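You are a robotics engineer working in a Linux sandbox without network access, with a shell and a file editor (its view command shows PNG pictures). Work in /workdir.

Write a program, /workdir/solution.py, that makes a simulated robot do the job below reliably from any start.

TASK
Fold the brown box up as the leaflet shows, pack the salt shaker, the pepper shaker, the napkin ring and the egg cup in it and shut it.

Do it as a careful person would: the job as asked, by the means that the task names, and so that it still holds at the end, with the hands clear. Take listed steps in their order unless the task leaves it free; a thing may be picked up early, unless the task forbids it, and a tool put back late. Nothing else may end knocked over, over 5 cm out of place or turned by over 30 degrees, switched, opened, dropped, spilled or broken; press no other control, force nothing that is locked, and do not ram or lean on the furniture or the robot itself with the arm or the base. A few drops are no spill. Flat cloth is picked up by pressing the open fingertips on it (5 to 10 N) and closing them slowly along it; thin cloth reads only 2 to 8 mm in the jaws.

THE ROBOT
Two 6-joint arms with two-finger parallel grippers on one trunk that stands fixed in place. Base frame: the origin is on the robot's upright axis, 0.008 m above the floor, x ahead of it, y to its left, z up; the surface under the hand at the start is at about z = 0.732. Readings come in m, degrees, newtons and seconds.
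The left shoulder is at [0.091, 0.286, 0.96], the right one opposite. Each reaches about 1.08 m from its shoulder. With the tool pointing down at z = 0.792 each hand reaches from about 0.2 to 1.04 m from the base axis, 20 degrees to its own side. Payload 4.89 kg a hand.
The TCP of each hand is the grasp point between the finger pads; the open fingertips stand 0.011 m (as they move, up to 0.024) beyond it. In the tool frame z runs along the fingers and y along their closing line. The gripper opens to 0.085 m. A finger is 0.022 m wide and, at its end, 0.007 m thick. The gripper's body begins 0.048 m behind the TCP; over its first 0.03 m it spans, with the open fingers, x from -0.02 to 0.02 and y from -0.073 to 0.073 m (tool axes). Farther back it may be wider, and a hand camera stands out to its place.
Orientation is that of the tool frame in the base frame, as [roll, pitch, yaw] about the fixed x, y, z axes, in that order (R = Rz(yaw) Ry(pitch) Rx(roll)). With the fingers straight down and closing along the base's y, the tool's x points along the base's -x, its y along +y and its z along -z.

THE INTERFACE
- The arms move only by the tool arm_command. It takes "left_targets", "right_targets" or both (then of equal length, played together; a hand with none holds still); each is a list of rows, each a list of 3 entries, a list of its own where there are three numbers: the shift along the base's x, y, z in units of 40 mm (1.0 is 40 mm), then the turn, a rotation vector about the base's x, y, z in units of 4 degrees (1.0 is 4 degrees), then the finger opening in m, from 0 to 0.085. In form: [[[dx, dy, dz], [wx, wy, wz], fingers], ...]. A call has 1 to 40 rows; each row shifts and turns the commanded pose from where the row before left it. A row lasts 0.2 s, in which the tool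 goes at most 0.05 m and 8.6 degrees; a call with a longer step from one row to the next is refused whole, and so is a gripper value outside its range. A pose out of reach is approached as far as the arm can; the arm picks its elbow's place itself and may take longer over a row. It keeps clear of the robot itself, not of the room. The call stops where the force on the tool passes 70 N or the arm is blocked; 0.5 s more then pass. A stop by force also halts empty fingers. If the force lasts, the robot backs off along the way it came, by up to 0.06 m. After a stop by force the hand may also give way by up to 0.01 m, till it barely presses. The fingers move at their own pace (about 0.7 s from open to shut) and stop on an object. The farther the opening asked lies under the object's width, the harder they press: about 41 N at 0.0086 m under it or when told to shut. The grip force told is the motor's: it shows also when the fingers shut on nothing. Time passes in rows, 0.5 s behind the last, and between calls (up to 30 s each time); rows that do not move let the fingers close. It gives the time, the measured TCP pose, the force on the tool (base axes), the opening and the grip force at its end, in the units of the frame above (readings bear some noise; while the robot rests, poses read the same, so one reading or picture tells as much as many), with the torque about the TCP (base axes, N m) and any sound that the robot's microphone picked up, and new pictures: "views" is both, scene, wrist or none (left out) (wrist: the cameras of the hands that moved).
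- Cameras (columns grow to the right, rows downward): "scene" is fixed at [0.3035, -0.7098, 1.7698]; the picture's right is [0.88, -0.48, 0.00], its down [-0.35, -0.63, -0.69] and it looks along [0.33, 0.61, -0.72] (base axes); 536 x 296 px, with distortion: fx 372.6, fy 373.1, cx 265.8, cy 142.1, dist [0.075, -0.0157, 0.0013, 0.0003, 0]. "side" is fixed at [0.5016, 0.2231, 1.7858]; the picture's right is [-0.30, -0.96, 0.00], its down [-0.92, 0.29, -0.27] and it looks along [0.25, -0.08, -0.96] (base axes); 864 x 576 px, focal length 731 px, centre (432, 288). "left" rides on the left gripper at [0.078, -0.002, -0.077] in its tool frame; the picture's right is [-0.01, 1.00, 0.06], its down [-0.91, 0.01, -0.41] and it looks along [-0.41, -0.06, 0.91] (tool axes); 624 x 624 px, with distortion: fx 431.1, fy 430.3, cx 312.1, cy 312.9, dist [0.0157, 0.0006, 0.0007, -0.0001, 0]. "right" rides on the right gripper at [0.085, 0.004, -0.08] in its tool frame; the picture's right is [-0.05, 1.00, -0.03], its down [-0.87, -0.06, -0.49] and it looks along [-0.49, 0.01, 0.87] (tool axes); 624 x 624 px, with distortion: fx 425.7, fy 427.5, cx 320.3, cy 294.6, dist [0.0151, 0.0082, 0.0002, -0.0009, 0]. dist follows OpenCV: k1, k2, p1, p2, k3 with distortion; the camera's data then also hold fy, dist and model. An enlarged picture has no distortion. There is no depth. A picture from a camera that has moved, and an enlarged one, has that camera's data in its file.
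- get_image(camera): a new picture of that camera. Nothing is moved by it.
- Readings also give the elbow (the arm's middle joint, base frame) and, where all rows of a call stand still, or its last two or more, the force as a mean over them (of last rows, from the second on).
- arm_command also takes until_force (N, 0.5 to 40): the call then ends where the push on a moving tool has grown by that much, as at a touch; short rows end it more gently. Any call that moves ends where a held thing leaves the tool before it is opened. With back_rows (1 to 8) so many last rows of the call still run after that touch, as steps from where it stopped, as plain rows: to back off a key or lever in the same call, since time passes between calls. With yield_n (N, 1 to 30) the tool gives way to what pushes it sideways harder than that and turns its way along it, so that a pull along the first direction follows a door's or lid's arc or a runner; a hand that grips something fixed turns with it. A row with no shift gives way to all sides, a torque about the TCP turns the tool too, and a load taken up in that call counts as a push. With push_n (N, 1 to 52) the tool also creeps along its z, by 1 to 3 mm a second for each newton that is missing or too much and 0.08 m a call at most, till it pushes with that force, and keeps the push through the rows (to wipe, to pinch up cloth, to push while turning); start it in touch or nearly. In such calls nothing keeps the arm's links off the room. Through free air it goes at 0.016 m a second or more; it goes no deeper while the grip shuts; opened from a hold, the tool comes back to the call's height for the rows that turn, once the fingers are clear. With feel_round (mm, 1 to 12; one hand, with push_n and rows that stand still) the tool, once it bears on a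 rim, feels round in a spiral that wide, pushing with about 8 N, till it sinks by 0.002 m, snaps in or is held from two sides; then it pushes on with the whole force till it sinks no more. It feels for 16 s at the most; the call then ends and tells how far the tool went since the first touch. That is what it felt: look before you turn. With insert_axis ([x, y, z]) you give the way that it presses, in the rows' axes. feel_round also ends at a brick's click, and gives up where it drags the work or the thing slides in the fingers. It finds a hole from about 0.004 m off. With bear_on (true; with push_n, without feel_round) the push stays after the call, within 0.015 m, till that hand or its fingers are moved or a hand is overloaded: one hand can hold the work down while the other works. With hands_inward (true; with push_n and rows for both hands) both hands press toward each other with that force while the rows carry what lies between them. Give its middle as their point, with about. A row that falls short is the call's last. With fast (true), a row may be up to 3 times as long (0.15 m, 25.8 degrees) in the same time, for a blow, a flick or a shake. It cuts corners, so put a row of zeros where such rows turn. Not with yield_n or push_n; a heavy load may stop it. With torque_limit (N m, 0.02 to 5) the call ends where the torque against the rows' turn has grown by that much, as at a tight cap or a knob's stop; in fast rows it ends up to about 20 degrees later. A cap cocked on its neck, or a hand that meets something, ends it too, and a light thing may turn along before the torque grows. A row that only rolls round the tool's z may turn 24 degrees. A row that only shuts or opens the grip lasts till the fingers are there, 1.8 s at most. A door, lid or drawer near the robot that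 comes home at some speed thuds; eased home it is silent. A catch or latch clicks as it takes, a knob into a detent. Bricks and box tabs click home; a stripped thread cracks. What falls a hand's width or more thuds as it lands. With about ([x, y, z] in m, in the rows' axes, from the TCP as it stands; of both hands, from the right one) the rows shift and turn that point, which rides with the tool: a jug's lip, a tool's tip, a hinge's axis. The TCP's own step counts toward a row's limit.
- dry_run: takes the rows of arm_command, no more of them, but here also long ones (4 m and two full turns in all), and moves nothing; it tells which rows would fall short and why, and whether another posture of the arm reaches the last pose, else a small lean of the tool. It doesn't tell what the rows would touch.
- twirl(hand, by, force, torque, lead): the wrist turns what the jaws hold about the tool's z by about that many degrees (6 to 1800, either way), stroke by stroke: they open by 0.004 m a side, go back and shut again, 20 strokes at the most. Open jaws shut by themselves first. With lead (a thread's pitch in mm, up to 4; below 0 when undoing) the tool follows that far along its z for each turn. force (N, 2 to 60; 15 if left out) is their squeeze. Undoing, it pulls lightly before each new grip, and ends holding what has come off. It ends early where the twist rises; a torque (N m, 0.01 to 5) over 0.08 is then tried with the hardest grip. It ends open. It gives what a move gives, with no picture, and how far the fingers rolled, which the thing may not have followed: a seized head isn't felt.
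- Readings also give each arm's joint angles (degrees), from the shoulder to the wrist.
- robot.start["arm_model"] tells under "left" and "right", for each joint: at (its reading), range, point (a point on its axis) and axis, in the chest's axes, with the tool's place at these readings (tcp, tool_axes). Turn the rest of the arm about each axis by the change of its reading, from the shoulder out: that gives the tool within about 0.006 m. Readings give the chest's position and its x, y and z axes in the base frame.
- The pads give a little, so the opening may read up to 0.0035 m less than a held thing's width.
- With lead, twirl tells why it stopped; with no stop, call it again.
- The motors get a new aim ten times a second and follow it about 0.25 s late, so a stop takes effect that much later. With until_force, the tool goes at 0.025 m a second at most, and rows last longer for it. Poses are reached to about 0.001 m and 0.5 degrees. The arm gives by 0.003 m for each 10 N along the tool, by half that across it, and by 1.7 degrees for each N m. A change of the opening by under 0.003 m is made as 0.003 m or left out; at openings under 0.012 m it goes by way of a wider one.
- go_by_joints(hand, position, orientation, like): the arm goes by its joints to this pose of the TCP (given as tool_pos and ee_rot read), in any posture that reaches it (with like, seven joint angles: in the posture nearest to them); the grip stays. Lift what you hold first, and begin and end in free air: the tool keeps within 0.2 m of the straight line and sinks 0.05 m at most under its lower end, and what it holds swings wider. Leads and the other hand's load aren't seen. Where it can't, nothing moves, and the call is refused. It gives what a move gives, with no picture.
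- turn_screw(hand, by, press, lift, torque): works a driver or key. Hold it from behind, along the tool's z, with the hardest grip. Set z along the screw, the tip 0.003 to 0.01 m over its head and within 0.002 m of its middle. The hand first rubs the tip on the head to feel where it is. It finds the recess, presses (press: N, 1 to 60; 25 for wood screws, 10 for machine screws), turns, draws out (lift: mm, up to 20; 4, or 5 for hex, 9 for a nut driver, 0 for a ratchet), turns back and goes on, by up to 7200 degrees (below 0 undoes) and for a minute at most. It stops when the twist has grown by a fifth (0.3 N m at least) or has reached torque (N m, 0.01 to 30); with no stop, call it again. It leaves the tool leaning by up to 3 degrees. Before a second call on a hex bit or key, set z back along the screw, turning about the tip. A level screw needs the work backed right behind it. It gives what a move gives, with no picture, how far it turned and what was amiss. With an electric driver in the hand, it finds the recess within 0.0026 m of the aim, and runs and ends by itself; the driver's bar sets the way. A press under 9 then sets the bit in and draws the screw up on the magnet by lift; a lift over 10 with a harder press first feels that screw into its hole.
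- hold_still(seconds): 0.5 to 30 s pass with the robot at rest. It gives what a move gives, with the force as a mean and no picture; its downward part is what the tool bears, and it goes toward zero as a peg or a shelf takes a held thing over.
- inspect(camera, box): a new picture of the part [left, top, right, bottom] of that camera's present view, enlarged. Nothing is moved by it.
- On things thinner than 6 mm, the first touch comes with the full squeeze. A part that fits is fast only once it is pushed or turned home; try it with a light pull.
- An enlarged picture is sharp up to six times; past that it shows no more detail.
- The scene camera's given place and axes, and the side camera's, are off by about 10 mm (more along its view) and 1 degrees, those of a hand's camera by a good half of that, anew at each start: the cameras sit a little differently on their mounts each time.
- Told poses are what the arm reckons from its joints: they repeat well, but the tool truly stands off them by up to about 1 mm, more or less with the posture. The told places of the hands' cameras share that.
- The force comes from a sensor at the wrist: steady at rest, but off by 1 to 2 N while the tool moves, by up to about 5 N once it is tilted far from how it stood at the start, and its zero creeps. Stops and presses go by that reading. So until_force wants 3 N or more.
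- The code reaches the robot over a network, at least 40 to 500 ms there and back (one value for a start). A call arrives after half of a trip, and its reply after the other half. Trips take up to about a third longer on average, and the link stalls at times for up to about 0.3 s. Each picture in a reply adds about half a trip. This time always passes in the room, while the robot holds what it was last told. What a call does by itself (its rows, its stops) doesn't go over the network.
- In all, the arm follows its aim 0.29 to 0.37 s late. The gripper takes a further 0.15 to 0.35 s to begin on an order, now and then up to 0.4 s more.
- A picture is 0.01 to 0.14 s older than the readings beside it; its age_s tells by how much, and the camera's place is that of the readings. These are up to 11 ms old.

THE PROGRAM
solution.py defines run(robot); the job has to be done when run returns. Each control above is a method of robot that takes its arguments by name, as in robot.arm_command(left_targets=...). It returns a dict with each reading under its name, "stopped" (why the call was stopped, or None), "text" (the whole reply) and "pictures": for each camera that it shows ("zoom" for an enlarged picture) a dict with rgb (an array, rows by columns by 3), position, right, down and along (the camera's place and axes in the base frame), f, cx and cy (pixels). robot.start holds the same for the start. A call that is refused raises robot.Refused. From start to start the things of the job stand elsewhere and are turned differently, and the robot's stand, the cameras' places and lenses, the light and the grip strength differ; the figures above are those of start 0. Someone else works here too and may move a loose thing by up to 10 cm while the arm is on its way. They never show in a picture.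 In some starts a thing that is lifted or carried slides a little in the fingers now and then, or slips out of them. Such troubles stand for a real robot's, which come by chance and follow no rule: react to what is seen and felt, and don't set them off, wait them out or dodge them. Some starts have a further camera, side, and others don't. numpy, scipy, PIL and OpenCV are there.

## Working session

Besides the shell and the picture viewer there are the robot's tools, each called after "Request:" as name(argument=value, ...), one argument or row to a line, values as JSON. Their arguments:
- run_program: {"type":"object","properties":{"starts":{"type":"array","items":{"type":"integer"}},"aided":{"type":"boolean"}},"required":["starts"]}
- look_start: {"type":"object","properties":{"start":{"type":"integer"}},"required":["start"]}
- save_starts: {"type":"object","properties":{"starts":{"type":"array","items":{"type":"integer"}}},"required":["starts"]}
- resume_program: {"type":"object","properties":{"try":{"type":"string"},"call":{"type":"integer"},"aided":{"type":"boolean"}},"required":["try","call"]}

Start 0 reads:
time_s: 0.0
left_tool_pos: [0.4243, 0.3667, 1.0611]
left_ee_rot: [180.0, 0.1, -180.0]
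left_force: [0.0, 0.0, 0.0]
left_moment: [0.0, 0.0, 0.0]
left_width: 0.0851
left_gripper_force: 0.0
left_joint angles: [-13.0, -20.0, 0.0, 118.3, 98.3, 90.0, -13.0]
left_elbow: [-0.08, 0.38, 1.359]
right_tool_pos: [0.5561, -0.0703, 1.0309]
right_ee_rot: [-180.0, -0.1, -180.0]
right_force: [0.0, 0.0, 0.0]
right_moment: [0.0, 0.0, 0.0]
right_width: 0.0851
right_gripper_force: 0.0
right_joint angles: [22.4, 15.3, 0.0, 89.0, 104.2, 90.0, 22.4]
right_elbow: [0.1609, -0.3711, 1.37]
chest position: [0.0001, 0.0, 0.96]
chest axes: [[1.0, 0.0, 0.0], [0.0, 1.0, 0.0], [0.0, 0.0, 1.0]]
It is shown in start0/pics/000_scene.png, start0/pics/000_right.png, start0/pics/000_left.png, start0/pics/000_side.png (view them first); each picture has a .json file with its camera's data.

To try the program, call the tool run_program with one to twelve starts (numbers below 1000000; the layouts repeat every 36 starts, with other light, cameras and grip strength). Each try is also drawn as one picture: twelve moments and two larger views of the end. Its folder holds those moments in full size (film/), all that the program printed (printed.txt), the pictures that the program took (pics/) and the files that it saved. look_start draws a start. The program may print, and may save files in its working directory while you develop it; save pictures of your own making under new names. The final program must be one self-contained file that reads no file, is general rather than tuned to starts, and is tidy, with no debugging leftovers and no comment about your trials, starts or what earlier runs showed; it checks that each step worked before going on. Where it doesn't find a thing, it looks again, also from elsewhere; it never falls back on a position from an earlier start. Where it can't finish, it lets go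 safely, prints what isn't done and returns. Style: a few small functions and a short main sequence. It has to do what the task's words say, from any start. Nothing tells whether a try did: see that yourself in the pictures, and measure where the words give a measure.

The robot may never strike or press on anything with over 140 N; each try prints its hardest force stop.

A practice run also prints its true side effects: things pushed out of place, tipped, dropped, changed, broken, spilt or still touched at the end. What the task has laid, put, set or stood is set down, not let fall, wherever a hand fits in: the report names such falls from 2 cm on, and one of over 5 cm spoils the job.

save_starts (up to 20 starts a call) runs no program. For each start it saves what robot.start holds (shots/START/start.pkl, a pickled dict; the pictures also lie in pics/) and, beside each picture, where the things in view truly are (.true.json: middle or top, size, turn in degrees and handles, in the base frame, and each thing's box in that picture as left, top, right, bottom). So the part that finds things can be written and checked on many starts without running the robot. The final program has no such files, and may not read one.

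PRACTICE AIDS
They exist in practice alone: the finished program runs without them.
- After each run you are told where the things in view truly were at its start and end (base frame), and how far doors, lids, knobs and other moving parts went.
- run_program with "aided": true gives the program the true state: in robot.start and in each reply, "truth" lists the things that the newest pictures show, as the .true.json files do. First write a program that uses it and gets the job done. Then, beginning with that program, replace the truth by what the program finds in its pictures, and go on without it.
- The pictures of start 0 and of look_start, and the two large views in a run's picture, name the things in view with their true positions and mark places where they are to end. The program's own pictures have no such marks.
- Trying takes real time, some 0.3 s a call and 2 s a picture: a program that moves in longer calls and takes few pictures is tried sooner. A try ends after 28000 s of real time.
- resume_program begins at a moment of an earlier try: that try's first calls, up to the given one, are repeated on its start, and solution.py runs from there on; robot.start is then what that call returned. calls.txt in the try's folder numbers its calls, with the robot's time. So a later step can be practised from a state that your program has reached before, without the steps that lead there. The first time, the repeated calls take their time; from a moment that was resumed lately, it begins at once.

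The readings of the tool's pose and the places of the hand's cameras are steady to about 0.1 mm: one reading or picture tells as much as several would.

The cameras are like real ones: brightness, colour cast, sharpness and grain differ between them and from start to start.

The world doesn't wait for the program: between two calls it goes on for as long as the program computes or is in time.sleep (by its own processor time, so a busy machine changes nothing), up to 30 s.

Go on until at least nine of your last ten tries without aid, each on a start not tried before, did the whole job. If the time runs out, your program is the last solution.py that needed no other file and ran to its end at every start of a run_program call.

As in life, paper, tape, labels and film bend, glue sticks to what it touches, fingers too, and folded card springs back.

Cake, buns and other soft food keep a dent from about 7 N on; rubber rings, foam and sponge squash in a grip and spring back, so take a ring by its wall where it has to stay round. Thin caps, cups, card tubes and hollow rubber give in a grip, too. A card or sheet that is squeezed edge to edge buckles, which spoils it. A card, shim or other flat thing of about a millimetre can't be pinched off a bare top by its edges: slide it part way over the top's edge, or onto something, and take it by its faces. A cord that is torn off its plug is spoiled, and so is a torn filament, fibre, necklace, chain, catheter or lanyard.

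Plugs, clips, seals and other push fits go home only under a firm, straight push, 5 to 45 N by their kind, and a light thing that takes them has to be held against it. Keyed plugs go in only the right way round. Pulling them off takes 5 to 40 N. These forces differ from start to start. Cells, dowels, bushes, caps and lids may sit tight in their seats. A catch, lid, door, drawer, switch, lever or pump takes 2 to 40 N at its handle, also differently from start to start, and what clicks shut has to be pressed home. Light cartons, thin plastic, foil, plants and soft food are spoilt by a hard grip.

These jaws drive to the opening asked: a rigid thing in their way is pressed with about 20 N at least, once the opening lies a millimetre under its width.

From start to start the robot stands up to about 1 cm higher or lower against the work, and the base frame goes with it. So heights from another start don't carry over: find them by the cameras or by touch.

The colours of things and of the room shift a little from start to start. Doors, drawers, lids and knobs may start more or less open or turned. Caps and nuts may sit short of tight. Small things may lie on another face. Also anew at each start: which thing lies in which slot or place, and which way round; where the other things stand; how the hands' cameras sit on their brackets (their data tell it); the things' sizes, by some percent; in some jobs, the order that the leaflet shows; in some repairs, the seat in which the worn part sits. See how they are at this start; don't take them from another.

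```bash
cd /workdir; ls -laR . | head -50; for f in start0/pics/*.json; do echo $f; cat $f; echo; done; nproc; free -g
```

```text
.:
total 16
drwxr-xr-x  4 agent agent 4096 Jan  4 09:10 .
drwxr-xr-x 22 root  root  4096 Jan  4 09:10 ..
drwxr-xr-x  2 agent agent 4096 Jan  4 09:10 pics
drwxr-xr-x  3 agent agent 4096 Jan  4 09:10 start0

./pics:
total 8
drwxr-xr-x 2 agent agent 4096 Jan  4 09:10 .
drwxr-xr-x 4 agent agent 4096 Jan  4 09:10 ..

./start0:
total 12
drwxr-xr-x 3 agent agent 4096 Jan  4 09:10 .
drwxr-xr-x 4 agent agent 4096 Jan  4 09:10 ..
drwxr-xr-x 2 agent agent 4096 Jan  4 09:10 pics

./start0/pics:
total 1984
drwxr-xr-x 2 agent agent   4096 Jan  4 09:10 .
drwxr-xr-x 3 agent agent   4096 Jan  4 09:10 ..
-rw-r--r-- 1 agent agent    273 Jan  1  1970 000_left.json
-rw-r--r-- 1 agent agent 574066 Jan  1  1970 000_left.png
-rw-r--r-- 1 agent agent    274 Jan  1  1970 000_right.json
-rw-r--r-- 1 agent agent 511199 Jan  1  1970 000_right.png
-rw-r--r-- 1 agent agent    276 Jan  1  1970 000_scene.json
-rw-r--r-- 1 agent agent 232285 Jan  1  1970 000_scene.png
-rw-r--r-- 1 agent agent    196 Jan  1  1970 000_side.json
-rw-r--r-- 1 agent agent 679962 Jan  1  1970 000_side.png
start0/pics/000_left.json
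{"position": [0.3456, 0.3646, 1.138], "right": [0.015, 0.9978, -0.0644], "down": [0.912, 0.0127, 0.4099], "along": [0.4099, -0.065, -0.9098], "f": 431.1, "cx": 312.1, "cy": 312.9, "fy": 430.3, "dist": [0.0157, 0.0006, 0.0007, -0.0001, 0], "model": "radial", "age_s": 0.034}
start0/pics/000_right.json
{"position": [0.4708, -0.0682, 1.1108], "right": [0.05, 0.9982, 0.0322], "down": [0.8707, -0.0594, 0.4882], "along": [0.4893, 0.0037, -0.8721], "f": 425.7, "cx": 320.3, "cy": 294.6, "fy": 427.5, "dist": [0.0151, 0.0082, 0.0002, -0.0009, 0], "model": "radial", "age_s": 0.03}
start0/pics/000_scene.json
{"position": [0.3035, -0.7098, 1.7698], "right": [0.8779, -0.4789, 0.0], "down": [-0.3463, -0.6348, -0.6907], "along": [0.3308, 0.6064, -0.7231], "f": 372.6, "cx": 265.8, "cy": 142.1, "fy": 373.1, "dist": [0.075, -0.0157, 0.0013, 0.0003, 0], "model": "radial", "age_s": 0.035}
start0/pics/000_side.json
{"position": [0.5016, 0.2231, 1.7858], "right": [-0.296, -0.9552, 0.0], "down": [-0.9205, 0.2853, -0.2669], "along": [0.2549, -0.079, -0.9637], "f": 731.4, "cx": 432.0, "cy": 288.0, "age_s": 0.04}
2
               total        used        free      shared  buff/cache   available
Mem:               3           0           3           0           0           3
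Swap:              0           0           0
```

View /workdir/start0/pics/000_scene.png

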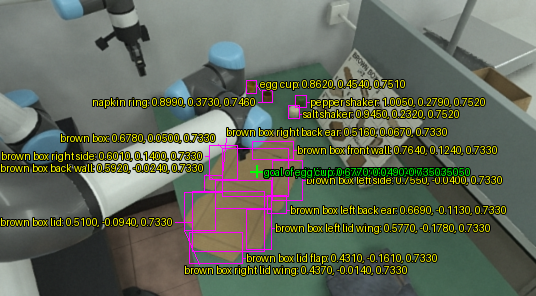

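View /workdir/start0/pics/000_side.png

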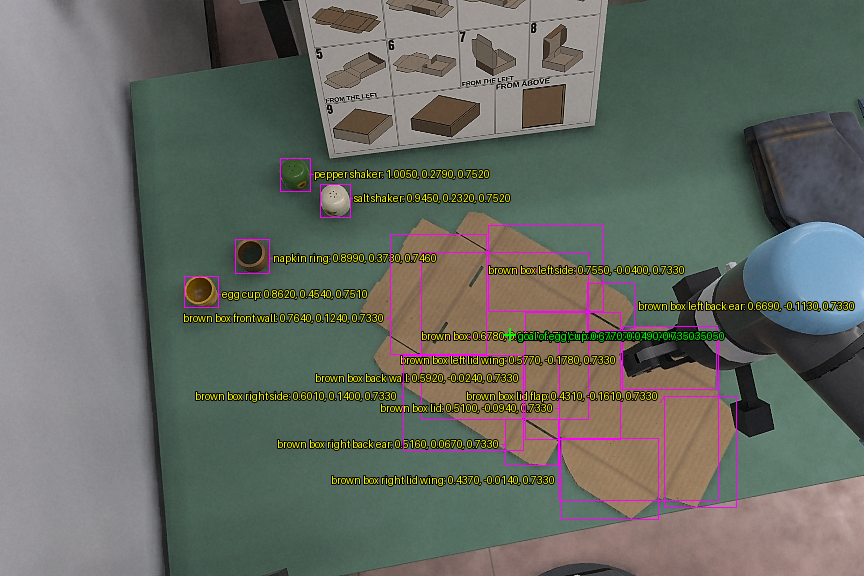

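View /workdir/start0/pics/000_left.png

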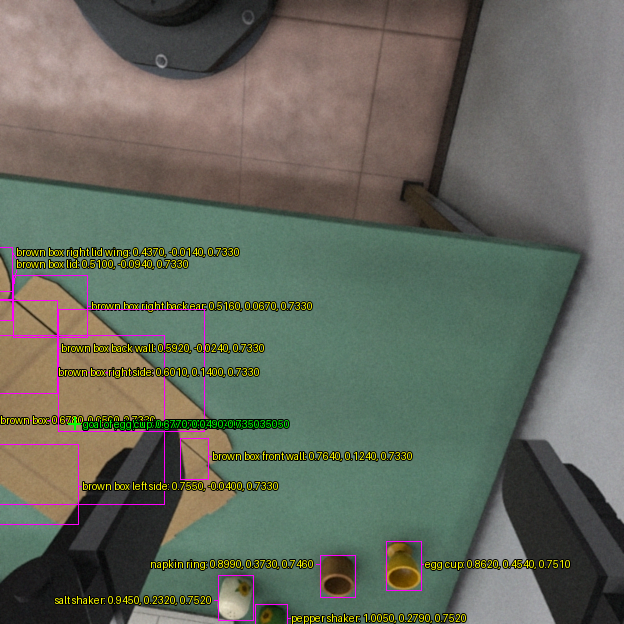

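View /workdir/start0/pics/000_right.png

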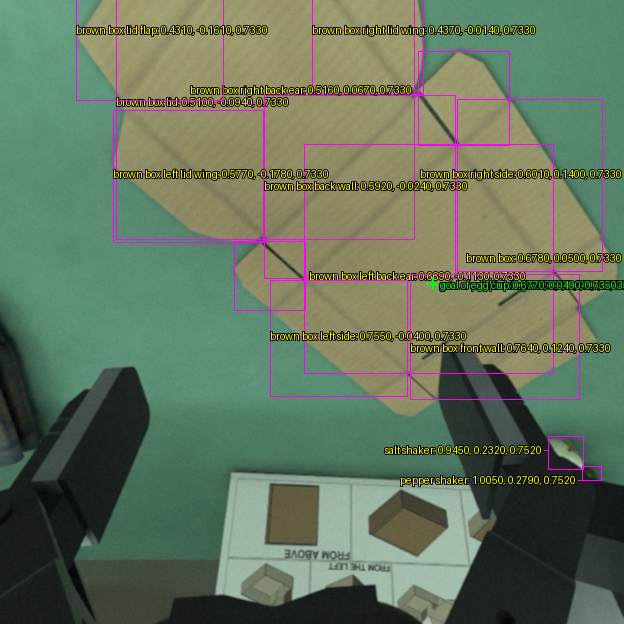

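Request:
save_starts(
  starts=[0,1,2,3,4,5,6,7,8,9,10,11,12,13,14,15,16,17,18,19],
)

```text
shots/0: start.pkl, pics/000_scene.true.json, pics/000_right.true.json, pics/000_left.true.json, pics/000_side.true.json
shots/1: start.pkl, pics/000_scene.true.json, pics/000_right.true.json, pics/000_left.true.json, pics/000_side.true.json
shots/2: start.pkl, pics/000_scene.true.json, pics/000_right.true.json, pics/000_left.true.json, pics/000_side.true.json
shots/3: start.pkl, pics/000_scene.true.json, pics/000_right.true.json, pics/000_left.true.json, pics/000_side.true.json
shots/4: start.pkl, pics/000_scene.true.json, pics/000_right.true.json, pics/000_left.true.json, pics/000_side.true.json
shots/5: start.pkl, pics/000_scene.true.json, pics/000_right.true.json, pics/000_left.true.json, pics/000_side.true.json
shots/6: start.pkl, pics/000_scene.true.json, pics/000_right.true.json, pics/000_left.true.json, pics/000_side.true.json
shots/7: start.pkl, pics/000_scene.true.json, pics/000_right.true.json, pics/000_left.true.json, pics/000_side.true.json
shots/8: start.pkl, pics/000_scene.true.json, pics/000_right.true.json, pics/000_left.true.json, pics/000_side.true.json
shots/9: start.pkl, pics/000_scene.true.json, pics/000_right.true.json, pics/000_left.true.json, pics/000_side.true.json
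shots/10: start.pkl, pics/000_scene.true.json, pics/000_right.true.json, pics/000_left.true.json, pics/000_side.true.json
shots/11: start.pkl, pics/000_scene.true.json, pics/000_right.true.json, pics/000_left.true.json, pics/000_side.true.json
shots/12: start.pkl, pics/000_scene.true.json, pics/000_right.true.json, pics/000_left.true.json, pics/000_side.true.json
shots/13: start.pkl, pics/000_scene.true.json, pics/000_right.true.json, pics/000_left.true.json, pics/000_side.true.json
shots/14: start.pkl, pics/000_scene.true.json, pics/000_right.true.json, pics/000_left.true.json, pics/000_side.true.json
shots/15: start.pkl, pics/000_scene.true.json, pics/000_right.true.json, pics/000_left.true.json, pics/000_side.true.json
shots/16: start.pkl, pics/000_scene.true.json, pics/000_right.true.json, pics/000_left.true.json, pics/000_side.true.json
shots/17: start.pkl, pics/000_scene.true.json, pics/000_right.true.json, pics/000_left.true.json, pics/000_side.true.json
shots/18: start.pkl, pics/000_scene.true.json, pics/000_right.true.json, pics/000_left.true.json, pics/000_side.true.json
shots/19: start.pkl, pics/000_scene.true.json, pics/000_right.true.json, pics/000_left.true.json, pics/000_side.true.json
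```

Request:
save_starts(
  starts=[20,21,22,23,24,25,26,27,28,29,30,31,32,33,34,35],
)

```text
shots/20: start.pkl, pics/000_scene.true.json, pics/000_right.true.json, pics/000_left.true.json, pics/000_side.true.json
shots/21: start.pkl, pics/000_scene.true.json, pics/000_right.true.json, pics/000_left.true.json, pics/000_side.true.json
shots/22: start.pkl, pics/000_scene.true.json, pics/000_right.true.json, pics/000_left.true.json, pics/000_side.true.json
shots/23: start.pkl, pics/000_scene.true.json, pics/000_right.true.json, pics/000_left.true.json, pics/000_side.true.json
shots/24: start.pkl, pics/000_scene.true.json, pics/000_right.true.json, pics/000_left.true.json, pics/000_side.true.json
shots/25: start.pkl, pics/000_scene.true.json, pics/000_right.true.json, pics/000_left.true.json, pics/000_side.true.json
shots/26: start.pkl, pics/000_scene.true.json, pics/000_right.true.json, pics/000_left.true.json, pics/000_side.true.json
shots/27: start.pkl, pics/000_scene.true.json, pics/000_right.true.json, pics/000_left.true.json, pics/000_side.true.json
shots/28: start.pkl, pics/000_scene.true.json, pics/000_right.true.json, pics/000_left.true.json, pics/000_side.true.json
shots/29: start.pkl, pics/000_scene.true.json, pics/000_right.true.json, pics/000_left.true.json, pics/000_side.true.json
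shots/30: start.pkl, pics/000_scene.true.json, pics/000_right.true.json, pics/000_left.true.json, pics/000_side.true.json
shots/31: start.pkl, pics/000_scene.true.json, pics/000_right.true.json, pics/000_left.true.json, pics/000_side.true.json
shots/32: start.pkl, pics/000_scene.true.json, pics/000_right.true.json, pics/000_left.true.json, pics/000_side.true.json
shots/33: start.pkl, pics/000_scene.true.json, pics/000_right.true.json, pics/000_left.true.json, pics/000_side.true.json
shots/34: start.pkl, pics/000_scene.true.json, pics/000_right.true.json, pics/000_left.true.json, pics/000_side.true.json
shots/35: start.pkl, pics/000_scene.true.json, pics/000_right.true.json, pics/000_left.true.json, pics/000_side.true.json
```

```bash
cd /workdir; ls shots/0/pics; cat shots/0/pics/000_side.true.json; python3 -c "
import pickle
s=pickle.load(open('shots/0/start.pkl','rb'))
for k,v in s.items():
    if k!='pictures': print(k,v)
print({k:{a:b for a,b in v.items() if a!='rgb'} for k,v in s['pictures'].items()})
"; python3 -V; pip list 2>/dev/null
```

```text
000_left.json
000_left.png
000_left.true.json
000_right.json
000_right.png
000_right.true.json
000_scene.json
000_scene.png
000_scene.true.json
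000_side.json
000_side.png
000_side.true.json
{"time_s": 0.0, "things": [{"name": "brown box", "centre": [0.678, 0.05, 0.733], "size": [0.183, 0.173, 0.003], "yaw": 131.0, "tilt": 0, "foot_top_z": [0.732, 0.735], "box": [421, 252, 588, 419]}, {"name": "salt shaker", "centre": [0.945, 0.232, 0.752], "size": [0.044, 0.041, 0.041], "yaw": 50.0, "tilt": 0, "foot_top_z": [0.732, 0.773], "box": [320, 184, 350, 217]}, {"name": "brown box inside", "top": [0.677, 0.049, 0.735], "size": [0.156, 0.136], "yaw": 131.0}, {"name": "pepper shaker", "centre": [1.005, 0.279, 0.752], "size": [0.044, 0.041, 0.041], "yaw": -73.0, "tilt": 0, "foot_top_z": [0.732, 0.773], "box": [280, 158, 310, 191]}, {"name": "napkin ring", "centre": [0.899, 0.373, 0.746], "size": [0.045, 0.043, 0.027], "yaw": 93.0, "tilt": 0, "foot_top_z": [0.732, 0.759], "box": [235, 239, 269, 273]}, {"name": "egg cup", "centre": [0.862, 0.454, 0.751], "size": [0.042, 0.04, 0.038], "yaw": 172.0, "tilt": 0, "foot_top_z": [0.732, 0.77], "box": [184, 276, 218, 307]}, {"name": "brown box lid", "centre": [0.51, -0.094, 0.733], "moves": "turns", "axis": [-0.65, 0.76, 0.0], "pivot": [0.572, -0.041, 0.733], "now": 0.0, "shut_open": [90.0, 0.0], "box": [559, 333, 718, 500]}, {"name": "brown box back wall", "centre": [0.592, -0.024, 0.733], "moves": "turns", "axis": [-0.65, 0.76, 0.0], "pivot": [0.612, -0.006, 0.733], "now": -0.0, "shut_open": [90.0, 0.0], "box": [525, 312, 620, 439]}, {"name": "brown box left lid wing", "centre": [0.577, -0.178, 0.733], "handles": [[0.578, -0.198, 0.733]], "moves": "turns", "axis": [-0.76, -0.65, 0.0], "pivot": [0.566, -0.16, 0.733], "now": 0.0, "shut_open": [90.0, 0.0], "box": [622, 326, 716, 389]}, {"name": "brown box left back ear", "centre": [0.669, -0.113, 0.733], "handles": [[0.645, -0.12, 0.733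]], "moves": "turns", "axis": [-0.65, 0.76, 0.0], "pivot": [0.692, -0.094, 0.733], "now": 0.0, "shut_open": [90.0, 0.0], "box": [587, 283, 634, 330]}, {"name": "brown box right lid wing", "centre": [0.437, -0.014, 0.733], "handles": [[0.417, -0.01, 0.733]], "moves": "turns", "axis": [0.76, 0.65, 0.0], "pivot": [0.453, -0.028, 0.733], "now": 0.0, "shut_open": [90.0, 0.0], "box": [561, 438, 658, 519]}, {"name": "brown box right back ear", "centre": [0.516, 0.067, 0.733], "handles": [[0.501, 0.049, 0.733]], "moves": "turns", "axis": [-0.65, 0.76, 0.0], "pivot": [0.537, 0.086, 0.733], "now": 0.0, "shut_open": [90.0, 0.0], "box": [505, 419, 558, 465]}, {"name": "brown box lid flap", "centre": [0.431, -0.161, 0.733], "handles": [[0.42, -0.171, 0.733]], "moves": "turns", "axis": [-0.65, 0.76, 0.0], "pivot": [0.448, -0.147, 0.733], "now": 0.0, "shut_open": [90.0, 0.0], "box": [664, 396, 736, 507]}, {"name": "brown box left side", "centre": [0.755, -0.04, 0.733], "moves": "turns", "axis": [-0.76, -0.65, 0.0], "pivot": [0.737, -0.02, 0.733], "now": 0.0, "shut_open": [90.0, 0.0], "box": [488, 225, 603, 311]}, {"name": "brown box right side", "centre": [0.601, 0.14, 0.733], "moves": "turns", "axis": [0.76, 0.65, 0.0], "pivot": [0.618, 0.119, 0.733], "now": 0.0, "shut_open": [90.0, 0.0], "box": [403, 355, 523, 450]}, {"name": "brown box front wall", "centre": [0.764, 0.124, 0.733], "moves": "turns", "axis": [0.65, -0.76, 0.0], "pivot": [0.744, 0.106, 0.733], "now": -0.0, "shut_open": [90.0, 0.0], "box": [390, 234, 486, 354]}]}stopped None
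text time_s: 0.0
left_tool_pos: [0.4243, 0.3667, 1.0611]
left_ee_rot: [180.0, 0.1, -180.0]
left_force: [0.0, 0.0, 0.0]
left_moment: [0.0, 0.0, 0.0]
left_width: 0.0851
left_gripper_force: 0.0
left_joint angles: [-13.0, -20.0, 0.0, 118.3, 98.3, 90.0, -13.0]
left_elbow: [-0.08, 0.38, 1.359]
right_tool_pos: [0.5561, -0.0703, 1.0309]
right_ee_rot: [-180.0, -0.1, -180.0]
right_force: [0.0, 0.0, 0.0]
right_moment: [0.0, 0.0, 0.0]
right_width: 0.0851
right_gripper_force: 0.0
right_joint angles: [22.4, 15.3, 0.0, 89.0, 104.2, 90.0, 22.4]
right_elbow: [0.1609, -0.3711, 1.37]
chest position: [0.0001, 0.0, 0.96]
chest axes: [[1.0, 0.0, 0.0], [0.0, 1.0, 0.0], [0.0, 0.0, 1.0]]
time_s 0.0
left_tool_pos [0.4243, 0.3667, 1.0611]
left_ee_rot [180.0, 0.1, -180.0]
left_force [0.0, 0.0, 0.0]
left_moment [0.0, 0.0, 0.0]
left_width 0.0851
left_gripper_force 0.0
left_joint angles [-13.0, -20.0, 0.0, 118.3, 98.3, 90.0, -13.0]
left_elbow [-0.08, 0.38, 1.359]
right_tool_pos [0.5561, -0.0703, 1.0309]
right_ee_rot [-180.0, -0.1, -180.0]
right_force [0.0, 0.0, 0.0]
right_moment [0.0, 0.0, 0.0]
right_width 0.0851
right_gripper_force 0.0
right_joint angles [22.4, 15.3, 0.0, 89.0, 104.2, 90.0, 22.4]
right_elbow [0.1609, -0.3711, 1.37]
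chest position [0.0001, 0.0, 0.96]
chest axes [[1.0, 0.0, 0.0], [0.0, 1.0, 0.0], [0.0, 0.0, 1.0]]
arm_model {'left': {'at': [-13.02, -20.0, 0.0, 118.26, 98.35, 89.99, -13.0], 'range': [[-170.0, 170.0], [-95.0, 112.0], [0.0, 0.0], [2.0, 164.0], [-66.0, 273.0], [-170.0, 170.0], [-175.0, 175.0]], 'point': [[0.06, 0.42, 0.0], [0.0911, 0.2855, 0.0], [0.0911, 0.2855, 0.0], [-0.08, 0.3804, 0.3994], [0.2979, 0.4678, 0.343], [0.3265, 0.3441, 0.343], [0.4241, 0.3666, 0.2432]], 'axis': [[0.0, 0.0, -1.0], [-0.2252, 0.9743, 0.0], [0.0, 0.0, 0.0], [-0.2252, 0.9743, 0.0], [0.2252, -0.9743, 0.0], [0.9743, 0.2252, 0.0014], [-0.0014, -0.0002, 1.0]], 'slides': [False, False, False, False, False, False, False], 'tcp': [0.4243, 0.3666, 0.1011], 'tool_axes': [[-1.0, -0.0003, -0.0014], [-0.0003, 1.0, 0.0002], [0.0014, 0.0002, -1.0]]}, 'right': {'at': [22.4, 15.29, 0.0, 89.01, 104.25, 89.98, 22.4], 'range': [[-170.0, 170.0], [-95.0, 112.0], [0.0, 0.0], [2.0, 164.0], [-66.0, 273.0], [-170.0, 170.0], [-175.0, 175.0]], 'point': [[0.06, -0.42, 0.0], [0.0074, -0.2924, 0.0], [0.0074, -0.2924, 0.0], [0.161, -0.3708, 0.4099], [0.5122, -0.2261, 0.3131], [0.4638, -0.1086, 0.3131], [0.5561, -0.0705, 0.213]], 'axis': [[0.0, 0.0, 1.0], [-0.3811, 0.9246, 0.0], [0.0, 0.0, 0.0], [-0.3811, 0.9246, 0.0], [0.3811, -0.9246, 0.0], [-0.9246, -0.3811, 0.0009], [-0.001, -0.0001, -1.0]], 'slides': [False, False, False, False, False, False, False], 'tcp': [0.556, -0.0706, 0.071], 'tool_axes': [[-1.0, 0.0001, 0.001], [0.0001, 1.0, -0.0001], [-0.001, -0.0001, -1.0]]}}
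{'scene': {'position': array([ 0.3035, -0.7098,  1.7698]), 'right': array([ 0.8779, -0.4789,  0.    ]), 'down': array([-0.3463, -0.6348, -0.6907]), 'along': array([ 0.3308,  0.6064, -0.7231]), 'f': 372.6, 'cx': 265.8, 'cy': 142.1, 'fy': 373.1, 'dist': array([ 0.075 , -0.0157,  0.0013,  0.0003,  0.    ]), 'model': 'radial', 'age_s': 0.035}, 'right': {'position': array([ 0.4708, -0.0682,  1.1108]), 'right': array([0.05  , 0.9982, 0.0322]), 'down': array([ 0.8707, -0.0594,  0.4882]), 'along': array([ 0.4893,  0.0037, -0.8721]), 'f': 425.7, 'cx': 320.3, 'cy': 294.6, 'fy': 427.5, 'dist': array([ 0.0151,  0.0082,  0.0002, -0.0009,  0.    ]), 'model': 'radial', 'age_s': 0.03}, 'left': {'position': array([0.3456, 0.3646, 1.138 ]), 'right': array([ 0.015 ,  0.9978, -0.0644]), 'down': array([0.912 , 0.0127, 0.4099]), 'along': array([ 0.4099, -0.065 , -0.9098]), 'f': 431.1, 'cx': 312.1, 'cy': 312.9, 'fy': 430.3, 'dist': array([ 0.0157,  0.0006,  0.0007, -0.0001,  0.    ]), 'model': 'radial', 'age_s': 0.034}, 'side': {'position': array([0.5016, 0.2231, 1.7858]), 'right': array([-0.296 , -0.9552,  0.    ]), 'down': array([-0.9205,  0.2853, -0.2669]), 'along': array([ 0.2549, -0.079 , -0.9637]), 'f': 731.4, 'cx': 432.0, 'cy': 288.0, 'age_s': 0.04}}
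Python 3.13.15
```

```bash
cd /workdir; mkdir -p dev; cat > dev/ov.py <<'E'
import pickle, json, glob, numpy as np, cv2
ims=[]
for i in range(36):
    s=pickle.load(open(f'shots/{i}/start.pkl','rb'))
    T={}
    for f in glob.glob(f'shots/{i}/pics/*.true.json'):
        for t in json.load(open(f))['things']: T[t['name']]=t
    b=T['brown box']; fw=T['brown box front wall']
    d=np.array(fw['centre'])-b['centre']
    print(i, list(s['pictures']), b['centre'], b['size'], 'front dir %.0f'%np.degrees(np.arctan2(d[1],d[0])), T['brown box inside']['size'], s['left_tool_pos'], s['right_tool_pos'])
    print('    ', [(n[:4],T[n]['centre'][:2],T[n]['size'],T[n]['tilt']) for n in ['salt shaker','pepper shaker','napkin ring','egg cup'] if n in T], [n for n in T if not n.startswith('brown') and n not in ['salt shaker','pepper shaker','napkin ring','egg cup']])
    ims.append(s['pictures'])
for k in range(3):
    rows=[]
    for r in range(4):
        row=[]
        for c in range(3):
            i=k*12+r*3+c
            p=ims[i]
            im=cv2.resize(p['side']['rgb'],(648,432),interpolation=cv2.INTER_AREA) if 'side' in p else np.zeros((432,648,3),np.uint8)
            im=im.copy(); cv2.putText(im,str(i),(10,30),0,1,(255,255,0),2)
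            row.append(im)
        rows.append(np.hstack(row))
    cv2.imwrite(f'dev/side{k}.png',np.vstack(rows)[...,::-1])
E
python3 dev/ov.py; python3 -c "import mujoco" ; python3 -c "import scipy,cv2,PIL;print(scipy.__version__,cv2.__version__)"; python3 -c "import matplotlib"
```

```text
0 ['scene', 'right', 'left', 'side'] [0.678, 0.05, 0.733] [0.183, 0.173, 0.003] front dir 41 [0.156, 0.136] [0.4243, 0.3667, 1.0611] [0.5561, -0.0703, 1.0309]
     [('salt', [0.945, 0.232], [0.044, 0.041, 0.041], 0), ('pepp', [1.005, 0.279], [0.044, 0.041, 0.041], 0), ('napk', [0.899, 0.373], [0.045, 0.043, 0.027], 0), ('egg ', [0.862, 0.454], [0.042, 0.04, 0.038], 0)] []
1 ['scene', 'right', 'left', 'side'] [0.673, 0.01, 0.736] [0.183, 0.173, 0.003] front dir 40 [0.156, 0.136] [0.4195, 0.3718, 1.0317] [0.5583, -0.0495, 1.0739]
     [('salt', [0.765, 0.23], [0.041, 0.039, 0.038], 0), ('pepp', [0.846, 0.255], [0.041, 0.039, 0.038], 0), ('napk', [0.725, 0.351], [0.043, 0.041, 0.028], 0), ('egg ', [0.679, 0.278], [0.049, 0.046, 0.037], 0)] []
2 ['scene', 'right', 'left', 'side'] [0.631, 0.138, 0.749] [0.183, 0.173, 0.003] front dir 53 [0.156, 0.136] [0.4188, 0.3726, 1.0736] [0.5594, 0.0293, 0.9979]
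     [('salt', [0.893, 0.407], [0.04, 0.038, 0.037], 0), ('pepp', [0.784, 0.363], [0.04, 0.038, 0.037], 0), ('napk', [0.535, 0.353], [0.042, 0.04, 0.03], 0), ('egg ', [0.749, 0.489], [0.045, 0.043, 0.038], 0)] []
3 ['scene', 'right', 'left', 'side'] [0.624, 0.024, 0.748] [0.183, 0.173, 0.003] front dir 40 [0.156, 0.136] [0.4763, 0.4372, 0.9925] [0.6807, -0.1411, 0.9811]
     [('salt', [0.733, 0.345], [0.04, 0.038, 0.038], 0), ('pepp', [0.852, 0.4], [0.04, 0.038, 0.038], 0), ('napk', [0.844, 0.276], [0.042, 0.04, 0.028], 0), ('egg ', [0.727, 0.28], [0.043, 0.04, 0.039], 0)] []
1.16.1 4.12.0Traceback (most recent call last):
  File "/workdir/dev/ov.py", line 8, in <module>
    b=T['brown box']; fw=T['brown box front wall']
                         ~^^^^^^^^^^^^^^^^^^^^^^^^
KeyError: 'brown box front wall'
Traceback (most recent call last):
  File "<string>", line 1, in <module>
    import matplotlib
ModuleNotFoundError: No module named 'matplotlib'
```

View /workdir/dev/side0.png

```text
The path /workdir/dev/side0.png does not exist. Please provide a valid path.
```

```bash
cd /workdir; sed -i "s/fw=T\['brown box front wall'\]/fw=T.get('brown box lid') or T['brown box back wall']/; s/d=np.array(fw\['centre'\])-b\['centre'\]/d=-(np.array(fw['centre'])-b['centre'])/" dev/ov.py; python3 dev/ov.py
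```

```text
0 ['scene', 'right', 'left', 'side'] [0.678, 0.05, 0.733] [0.183, 0.173, 0.003] front dir 41 [0.156, 0.136] [0.4243, 0.3667, 1.0611] [0.5561, -0.0703, 1.0309]
     [('salt', [0.945, 0.232], [0.044, 0.041, 0.041], 0), ('pepp', [1.005, 0.279], [0.044, 0.041, 0.041], 0), ('napk', [0.899, 0.373], [0.045, 0.043, 0.027], 0), ('egg ', [0.862, 0.454], [0.042, 0.04, 0.038], 0)] []
1 ['scene', 'right', 'left', 'side'] [0.673, 0.01, 0.736] [0.183, 0.173, 0.003] front dir 40 [0.156, 0.136] [0.4195, 0.3718, 1.0317] [0.5583, -0.0495, 1.0739]
     [('salt', [0.765, 0.23], [0.041, 0.039, 0.038], 0), ('pepp', [0.846, 0.255], [0.041, 0.039, 0.038], 0), ('napk', [0.725, 0.351], [0.043, 0.041, 0.028], 0), ('egg ', [0.679, 0.278], [0.049, 0.046, 0.037], 0)] []
2 ['scene', 'right', 'left', 'side'] [0.631, 0.138, 0.749] [0.183, 0.173, 0.003] front dir 53 [0.156, 0.136] [0.4188, 0.3726, 1.0736] [0.5594, 0.0293, 0.9979]
     [('salt', [0.893, 0.407], [0.04, 0.038, 0.037], 0), ('pepp', [0.784, 0.363], [0.04, 0.038, 0.037], 0), ('napk', [0.535, 0.353], [0.042, 0.04, 0.03], 0), ('egg ', [0.749, 0.489], [0.045, 0.043, 0.038], 0)] []
3 ['scene', 'right', 'left', 'side'] [0.624, 0.024, 0.748] [0.183, 0.173, 0.003] front dir 40 [0.156, 0.136] [0.4763, 0.4372, 0.9925] [0.6807, -0.1411, 0.9811]
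     [('salt', [0.733, 0.345], [0.04, 0.038, 0.038], 0), ('pepp', [0.852, 0.4], [0.04, 0.038, 0.038], 0), ('napk', [0.844, 0.276], [0.042, 0.04, 0.028], 0), ('egg ', [0.727, 0.28], [0.043, 0.04, 0.039], 0)] []
4 ['scene', 'right', 'left', 'side'] [0.668, 0.071, 0.74] [0.183, 0.173, 0.003] front dir -0 [0.156, 0.136] [0.3893, 0.4037, 1.0479] [0.56, -0.0216, 0.995]
     [('salt', [0.599, 0.45], [0.043, 0.041, 0.041], 0), ('pepp', [0.599, 0.343], [0.043, 0.041, 0.041], 0), ('napk', [0.729, 0.277], [0.044, 0.042, 0.027], 0), ('egg ', [0.785, 0.341], [0.042, 0.04, 0.039], 0)] []
5 ['scene', 'right', 'left', 'side'] [0.648, 0.269, 0.746] [0.183, 0.173, 0.003] front dir 81 [0.156, 0.136] [0.4161, 0.5668, 1.0478] [0.56, 0.0177, 1.0073]
     [('salt', [0.802, 0.488], [0.04, 0.038, 0.038], 0), ('pepp', [0.702, 0.611], [0.04, 0.038, 0.038], 0), ('napk', [0.701, 0.508], [0.046, 0.044, 0.027], 0), ('egg ', [0.537, 0.498], [0.045, 0.043, 0.037], 0)] []
6 ['scene', 'right', 'left', 'side'] [0.791, -0.065, 0.749] [0.183, 0.173, 0.003] front dir 81 [0.156, 0.136] [0.4476, 0.3373, 1.0554] [0.5561, -0.0704, 1.0388]
     [('salt', [0.906, 0.216], [0.044, 0.042, 0.041], 0), ('pepp', [0.695, 0.27], [0.044, 0.042, 0.041], 0), ('napk', [0.847, 0.303], [0.046, 0.044, 0.028], 0), ('egg ', [0.693, 0.192], [0.045, 0.043, 0.04], 0)] []
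7 ['scene', 'right', 'left', 'side'] [0.784, -0.114, 0.741] [0.183, 0.173, 0.003] front dir 69 [0.156, 0.136] [0.4787, 0.2924, 1.0729] [0.6066, -0.145, 0.9846]
     [('salt', [0.598, 0.16], [0.041, 0.039, 0.038], 0), ('pepp', [0.787, 0.12], [0.041, 0.039, 0.038], 0), ('napk', [0.738, 0.335], [0.044, 0.042, 0.028], 0), ('egg ', [0.782, 0.286], [0.043, 0.041, 0.039], 0)] []
8 ['scene', 'right', 'left', 'side'] [0.562, 0.126, 0.743] [0.183, 0.173, 0.003] front dir 61 [0.156, 0.136] [0.4423, 0.3437, 1.0283] [0.5598, -0.0199, 1.0562]
     [('salt', [0.778, 0.335], [0.045, 0.042, 0.042], 0), ('pepp', [0.919, 0.282], [0.045, 0.042, 0.042], 0), ('napk', [0.883, 0.217], [0.041, 0.039, 0.027], 0), ('egg ', [0.833, 0.306], [0.045, 0.042, 0.037], 0)] []
9 ['scene', 'right', 'left', 'side'] [0.61, 0.053, 0.748] [0.183, 0.173, 0.003] front dir 59 [0.156, 0.136] [0.3696, 0.4208, 1.0851] [0.56, -0.0337, 1.0221]
     [('salt', [0.474, 0.343], [0.042, 0.04, 0.039], 0), ('pepp', [0.706, 0.452], [0.042, 0.04, 0.039], 0), ('napk', [0.592, 0.304], [0.041, 0.039, 0.028], 0), ('egg ', [0.665, 0.333], [0.047, 0.044, 0.042], 0)] []
10 ['scene', 'right', 'left', 'side'] [0.663, 0.088, 0.738] [0.183, 0.173, 0.003] front dir -24 [0.156, 0.136] [0.5117, 0.3949, 0.9753] [0.5542, -0.0834, 1.0786]
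     [('salt', [0.807, 0.335], [0.045, 0.043, 0.042], 0), ('pepp', [1.06, 0.265], [0.045, 0.043, 0.042], 0), ('napk', [0.75, 0.354], [0.043, 0.041, 0.028], 0), ('egg ', [0.629, 0.345], [0.042, 0.039, 0.038], 0)] []
11 ['scene', 'right', 'left', 'side'] [0.562, 0.27, 0.734] [0.183, 0.173, 0.003] front dir 24 [0.156, 0.136] [0.4608, 0.5446, 0.9914] [0.4683, 0.0715, 1.0584]
     [('salt', [0.685, 0.624], [0.041, 0.039, 0.039], 0), ('pepp', [0.437, 0.553], [0.041, 0.039, 0.039], 0), ('napk', [0.62, 0.567], [0.044, 0.042, 0.028], 0), ('egg ', [0.765, 0.496], [0.043, 0.041, 0.04], 0)] []
12 ['scene', 'right', 'left', 'side'] [0.643, 0.268, 0.734] [0.183, 0.173, 0.003] front dir -8 [0.156, 0.136] [0.3409, 0.4448, 0.9843] [0.5535, 0.0882, 0.9867]
     [('salt', [0.886, 0.399], [0.041, 0.039, 0.038], 0), ('pepp', [0.48, 0.486], [0.041, 0.039, 0.038], 0), ('napk', [0.747, 0.481], [0.042, 0.04, 0.03], 0), ('egg ', [0.657, 0.507], [0.044, 0.042, 0.039], 0)] []
13 ['scene', 'right', 'left', 'side'] [0.786, 0.041, 0.734] [0.183, 0.173, 0.003] front dir 68 [0.156, 0.136] [0.4636, 0.315, 1.0372] [0.5527, -0.0964, 1.0473]
     [('salt', [0.996, 0.148], [0.04, 0.038, 0.037], 0), ('pepp', [0.973, 0.218], [0.04, 0.038, 0.037], 0), ('napk', [0.854, 0.272], [0.045, 0.043, 0.028], 0), ('egg ', [0.707, 0.286], [0.043, 0.041, 0.037], 0)] []
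14 ['scene', 'right', 'left', 'side'] [0.774, 0.01, 0.734] [0.183, 0.173, 0.003] front dir 75 [0.156, 0.136] [0.4361, 0.3522, 1.0569] [0.5466, -0.1247, 1.0712]
     [('salt', [0.936, 0.343], [0.04, 0.038, 0.038], 0), ('pepp', [0.836, 0.246], [0.04, 0.038, 0.038], 0), ('napk', [0.705, 0.383], [0.047, 0.044, 0.028], 0), ('egg ', [0.598, 0.302], [0.048, 0.045, 0.036], 0)] []
15 ['scene', 'right', 'left', 'side'] [0.63, 0.132, 0.739] [0.183, 0.173, 0.003] front dir 48 [0.156, 0.136] [0.3732, 0.4184, 0.9868] [0.5599, -0.011, 1.0106]
     [('salt', [0.572, 0.329], [0.041, 0.039, 0.038], 0), ('pepp', [0.564, 0.424], [0.041, 0.039, 0.038], 0), ('napk', [0.671, 0.455], [0.043, 0.041, 0.029], 0), ('egg ', [0.792, 0.342], [0.045, 0.043, 0.036], 0)] []
16 ['scene', 'right', 'left', 'side'] [0.674, 0.189, 0.735] [0.183, 0.173, 0.003] front dir 52 [0.156, 0.136] [0.3757, 0.4153, 0.9657] [0.5602, 0.0068, 1.005]
     [('salt', [0.802, 0.468], [0.042, 0.04, 0.039], 0), ('pepp', [0.596, 0.425], [0.042, 0.04, 0.039], 0), ('napk', [0.733, 0.443], [0.046, 0.044, 0.026], 0), ('egg ', [0.904, 0.419], [0.046, 0.044, 0.036], 0)] []
17 ['scene', 'right', 'left', 'side'] [0.782, 0.082, 0.737] [0.183, 0.173, 0.003] front dir 76 [0.156, 0.136] [0.4385, 0.3494, 1.0241] [0.5592, -0.0383, 1.0599]
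     [('salt', [0.833, 0.382], [0.042, 0.04, 0.04], 0), ('pepp', [0.581, 0.359], [0.042, 0.04, 0.04], 0), ('napk', [0.654, 0.308], [0.047, 0.045, 0.026], 0), ('egg ', [0.825, 0.492], [0.045, 0.042, 0.041], 0)] []
18 ['scene', 'right', 'left', 'side'] [0.741, -0.06, 0.742] [0.183, 0.173, 0.003] front dir 40 [0.156, 0.136] [0.5592, 0.2488, 1.0246] [0.6446, -0.1449, 0.986]
     [('salt', [0.882, 0.211], [0.041, 0.039, 0.039], 0), ('pepp', [1.031, 0.194], [0.041, 0.039, 0.039], 0), ('napk', [0.958, 0.106], [0.042, 0.04, 0.029], 0), ('egg ', [0.741, 0.25], [0.046, 0.044, 0.042], 0)] []
19 ['scene', 'right', 'left', 'side'] [0.599, -0.004, 0.74] [0.183, 0.173, 0.003] front dir 53 [0.156, 0.136] [0.415, 0.3772, 0.9902] [0.5574, -0.0585, 1.028]
     [('salt', [0.892, 0.31], [0.04, 0.038, 0.038], 0), ('pepp', [0.777, 0.231], [0.04, 0.038, 0.038], 0), ('napk', [0.745, 0.431], [0.046, 0.043, 0.027], 0), ('egg ', [0.638, 0.286], [0.045, 0.043, 0.04], 0)] []
20 ['scene', 'right', 'left', 'side'] [0.629, 0.131, 0.748] [0.183, 0.173, 0.003] front dir 48 [0.156, 0.136] [0.4083, 0.3843, 1.04] [0.5593, -0.0291, 1.0181]
     [('salt', [0.827, 0.282], [0.044, 0.042, 0.041], 0), ('pepp', [0.688, 0.423], [0.044, 0.042, 0.041], 0), ('napk', [0.924, 0.38], [0.047, 0.044, 0.028], 0), ('egg ', [0.919, 0.297], [0.048, 0.045, 0.04], 0)] []
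21 ['scene', 'right', 'left', 'side'] [0.599, 0.188, 0.734] [0.183, 0.173, 0.003] front dir 142 [0.156, 0.136] [0.3231, 0.4581, 1.0248] [0.56, 0.0187, 1.0363]
     [('salt', [0.623, 0.464], [0.044, 0.042, 0.042], 0), ('pepp', [0.912, 0.434], [0.044, 0.042, 0.042], 0), ('napk', [0.761, 0.539], [0.044, 0.042, 0.028], 0), ('egg ', [0.769, 0.467], [0.045, 0.043, 0.038], 0)] []
22 ['scene', 'right', 'left', 'side'] [0.591, 0.281, 0.744] [0.183, 0.173, 0.003] front dir 67 [0.156, 0.136] [0.439, 0.655, 1.0683] [0.4689, 0.0733, 1.0088]
     [('salt', [0.444, 0.62], [0.041, 0.039, 0.038], 0), ('pepp', [0.503, 0.52], [0.041, 0.039, 0.038], 0), ('napk', [0.66, 0.536], [0.043, 0.041, 0.03], 0), ('egg ', [0.748, 0.545], [0.046, 0.044, 0.04], 0)] []
23 ['scene', 'right', 'left', 'side'] [0.737, -0.01, 0.751] [0.183, 0.173, 0.003] front dir -11 [0.156, 0.136] [0.4548, 0.3272, 1.0643] [0.5579, -0.0567, 1.0606]
     [('salt', [0.749, 0.35], [0.042, 0.04, 0.04], 0), ('pepp', [0.748, 0.23], [0.042, 0.04, 0.04], 0), ('napk', [0.836, 0.213], [0.045, 0.042, 0.027], 0), ('egg ', [0.627, 0.295], [0.048, 0.045, 0.037], 0)] []
24 ['scene', 'right', 'left', 'side'] [0.683, 0.053, 0.739] [0.183, 0.173, 0.003] front dir 38 [0.156, 0.136] [0.5428, 0.3509, 0.9879] [0.5827, -0.1375, 0.9889]
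     [('salt', [0.946, 0.293], [0.041, 0.039, 0.039], 0), ('pepp', [0.71, 0.431], [0.041, 0.039, 0.039], 0), ('napk', [0.863, 0.3], [0.047, 0.045, 0.03], 0), ('egg ', [0.911, 0.167], [0.046, 0.044, 0.038], 0)] []
25 ['scene', 'right', 'left', 'side'] [0.584, 0.183, 0.744] [0.183, 0.173, 0.003] front dir 87 [0.156, 0.136] [0.3279, 0.455, 1.0094] [0.4702, 0.0602, 1.0053]
     [('salt', [0.762, 0.367], [0.039, 0.037, 0.037], 0), ('pepp', [0.711, 0.455], [0.039, 0.037, 0.037], 0), ('napk', [0.611, 0.504], [0.047, 0.044, 0.03], 0), ('egg ', [0.792, 0.431], [0.042, 0.04, 0.036], 0)] []
26 ['scene', 'right', 'left', 'side'] [0.563, -0.046, 0.749] [0.183, 0.173, 0.003] front dir 49 [0.156, 0.136] [0.4616, 0.3184, 1.0559] [0.5399, -0.1475, 1.0802]
     [('salt', [0.661, 0.229], [0.042, 0.04, 0.039], 0), ('pepp', [0.69, 0.369], [0.042, 0.04, 0.039], 0), ('napk', [0.589, 0.227], [0.046, 0.043, 0.03], 0), ('egg ', [0.821, 0.243], [0.045, 0.043, 0.042], 0)] []
27 ['scene', 'right', 'left', 'side'] [0.699, 0.036, 0.742] [0.183, 0.173, 0.003] front dir 17 [0.156, 0.136] [0.6073, 0.4708, 1.0243] [0.5599, -0.0255, 1.0533]
     [('salt', [0.775, 0.515], [0.044, 0.042, 0.042], 0), ('pepp', [0.686, 0.347], [0.044, 0.042, 0.042], 0), ('napk', [0.915, 0.405], [0.043, 0.041, 0.03], 0), ('egg ', [0.705, 0.401], [0.042, 0.04, 0.036], 0)] []
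28 ['scene', 'right', 'left', 'side'] [0.624, 0.052, 0.743] [0.183, 0.173, 0.003] front dir 80 [0.156, 0.136] [0.417, 0.3746, 0.9745] [0.5499, -0.1083, 0.9946]
     [('salt', [0.595, 0.341], [0.042, 0.04, 0.04], 0), ('pepp', [0.714, 0.292], [0.042, 0.04, 0.04], 0), ('napk', [0.799, 0.351], [0.045, 0.043, 0.026], 0), ('egg ', [0.884, 0.268], [0.048, 0.046, 0.038], 0)] []
29 ['scene', 'right', 'left', 'side'] [0.674, 0.077, 0.743] [0.183, 0.173, 0.003] front dir 91 [0.156, 0.136] [0.477, 0.4183, 1.0246] [0.6055, -0.0791, 0.9887]
     [('salt', [0.823, 0.391], [0.042, 0.04, 0.039], 0), ('pepp', [0.772, 0.442], [0.042, 0.04, 0.039], 0), ('napk', [0.609, 0.422], [0.041, 0.039, 0.026], 0), ('egg ', [0.6, 0.314], [0.045, 0.043, 0.037], 0)] []
30 ['scene', 'right', 'left', 'side'] [0.8, -0.104, 0.74] [0.183, 0.173, 0.003] front dir 75 [0.156, 0.136] [0.5682, 0.2332, 0.985] [0.5825, -0.157, 1.0272]
     [('salt', [0.939, 0.167], [0.045, 0.043, 0.042], 0), ('pepp', [0.866, 0.284], [0.045, 0.043, 0.042], 0), ('napk', [1.041, 0.118], [0.047, 0.045, 0.028], 0), ('egg ', [0.68, 0.21], [0.047, 0.045, 0.042], 0)] []
31 ['scene', 'right', 'left', 'side'] [0.708, 0.079, 0.748] [0.183, 0.173, 0.003] front dir 70 [0.156, 0.136] [0.5245, 0.3792, 0.9943] [0.6468, -0.1327, 0.9869]
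     [('salt', [0.967, 0.287], [0.041, 0.039, 0.039], 0), ('pepp', [0.764, 0.305], [0.041, 0.039, 0.039], 0), ('napk', [0.794, 0.424], [0.045, 0.043, 0.03], 0), ('egg ', [0.847, 0.263], [0.046, 0.043, 0.04], 0)] []
32 ['scene', 'right', 'left', 'side'] [0.723, -0.089, 0.747] [0.183, 0.173, 0.003] front dir 85 [0.156, 0.136] [0.4933, 0.2668, 1.0796] [0.5788, -0.1512, 1.0553]
     [('salt', [0.781, 0.384], [0.044, 0.042, 0.041], 0), ('pepp', [0.818, 0.199], [0.044, 0.042, 0.041], 0), ('napk', [0.945, 0.261], [0.041, 0.039, 0.03], 0), ('egg ', [0.639, 0.168], [0.045, 0.043, 0.037], 0)] []
33 ['scene', 'right', 'left', 'side'] [0.663, -0.038, 0.735] [0.183, 0.173, 0.003] front dir 57 [0.156, 0.136] [0.5024, 0.3547, 0.9897] [0.6443, -0.0584, 0.977]
     [('salt', [0.698, 0.286], [0.043, 0.041, 0.041], 0), ('pepp', [0.617, 0.36], [0.043, 0.041, 0.041], 0), ('napk', [0.811, 0.317], [0.044, 0.042, 0.027], 0), ('egg ', [0.775, 0.203], [0.048, 0.045, 0.041], 0)] []
34 ['scene', 'right', 'left', 'side'] [0.69, 0.221, 0.734] [0.183, 0.173, 0.003] front dir 23 [0.156, 0.136] [0.3321, 0.4992, 0.9777] [0.5591, 0.0379, 0.9753]
     [('salt', [0.801, 0.513], [0.043, 0.041, 0.04], 0), ('pepp', [0.727, 0.441], [0.043, 0.041, 0.04], 0), ('napk', [0.609, 0.491], [0.046, 0.044, 0.028], 0), ('egg ', [0.776, 0.598], [0.044, 0.042, 0.038], 0)] []
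35 ['scene', 'right', 'left', 'side'] [0.601, 0.022, 0.732] [0.183, 0.173, 0.003] front dir 49 [0.156, 0.136] [0.4484, 0.3363, 1.0193] [0.5938, -0.0643, 0.9968]
     [('salt', [0.781, 0.381], [0.043, 0.04, 0.04], 0), ('pepp', [0.79, 0.159], [0.043, 0.04, 0.04], 0), ('napk', [0.82, 0.29], [0.047, 0.044, 0.029], 0), ('egg ', [0.684, 0.357], [0.044, 0.042, 0.038], 0)] []
```

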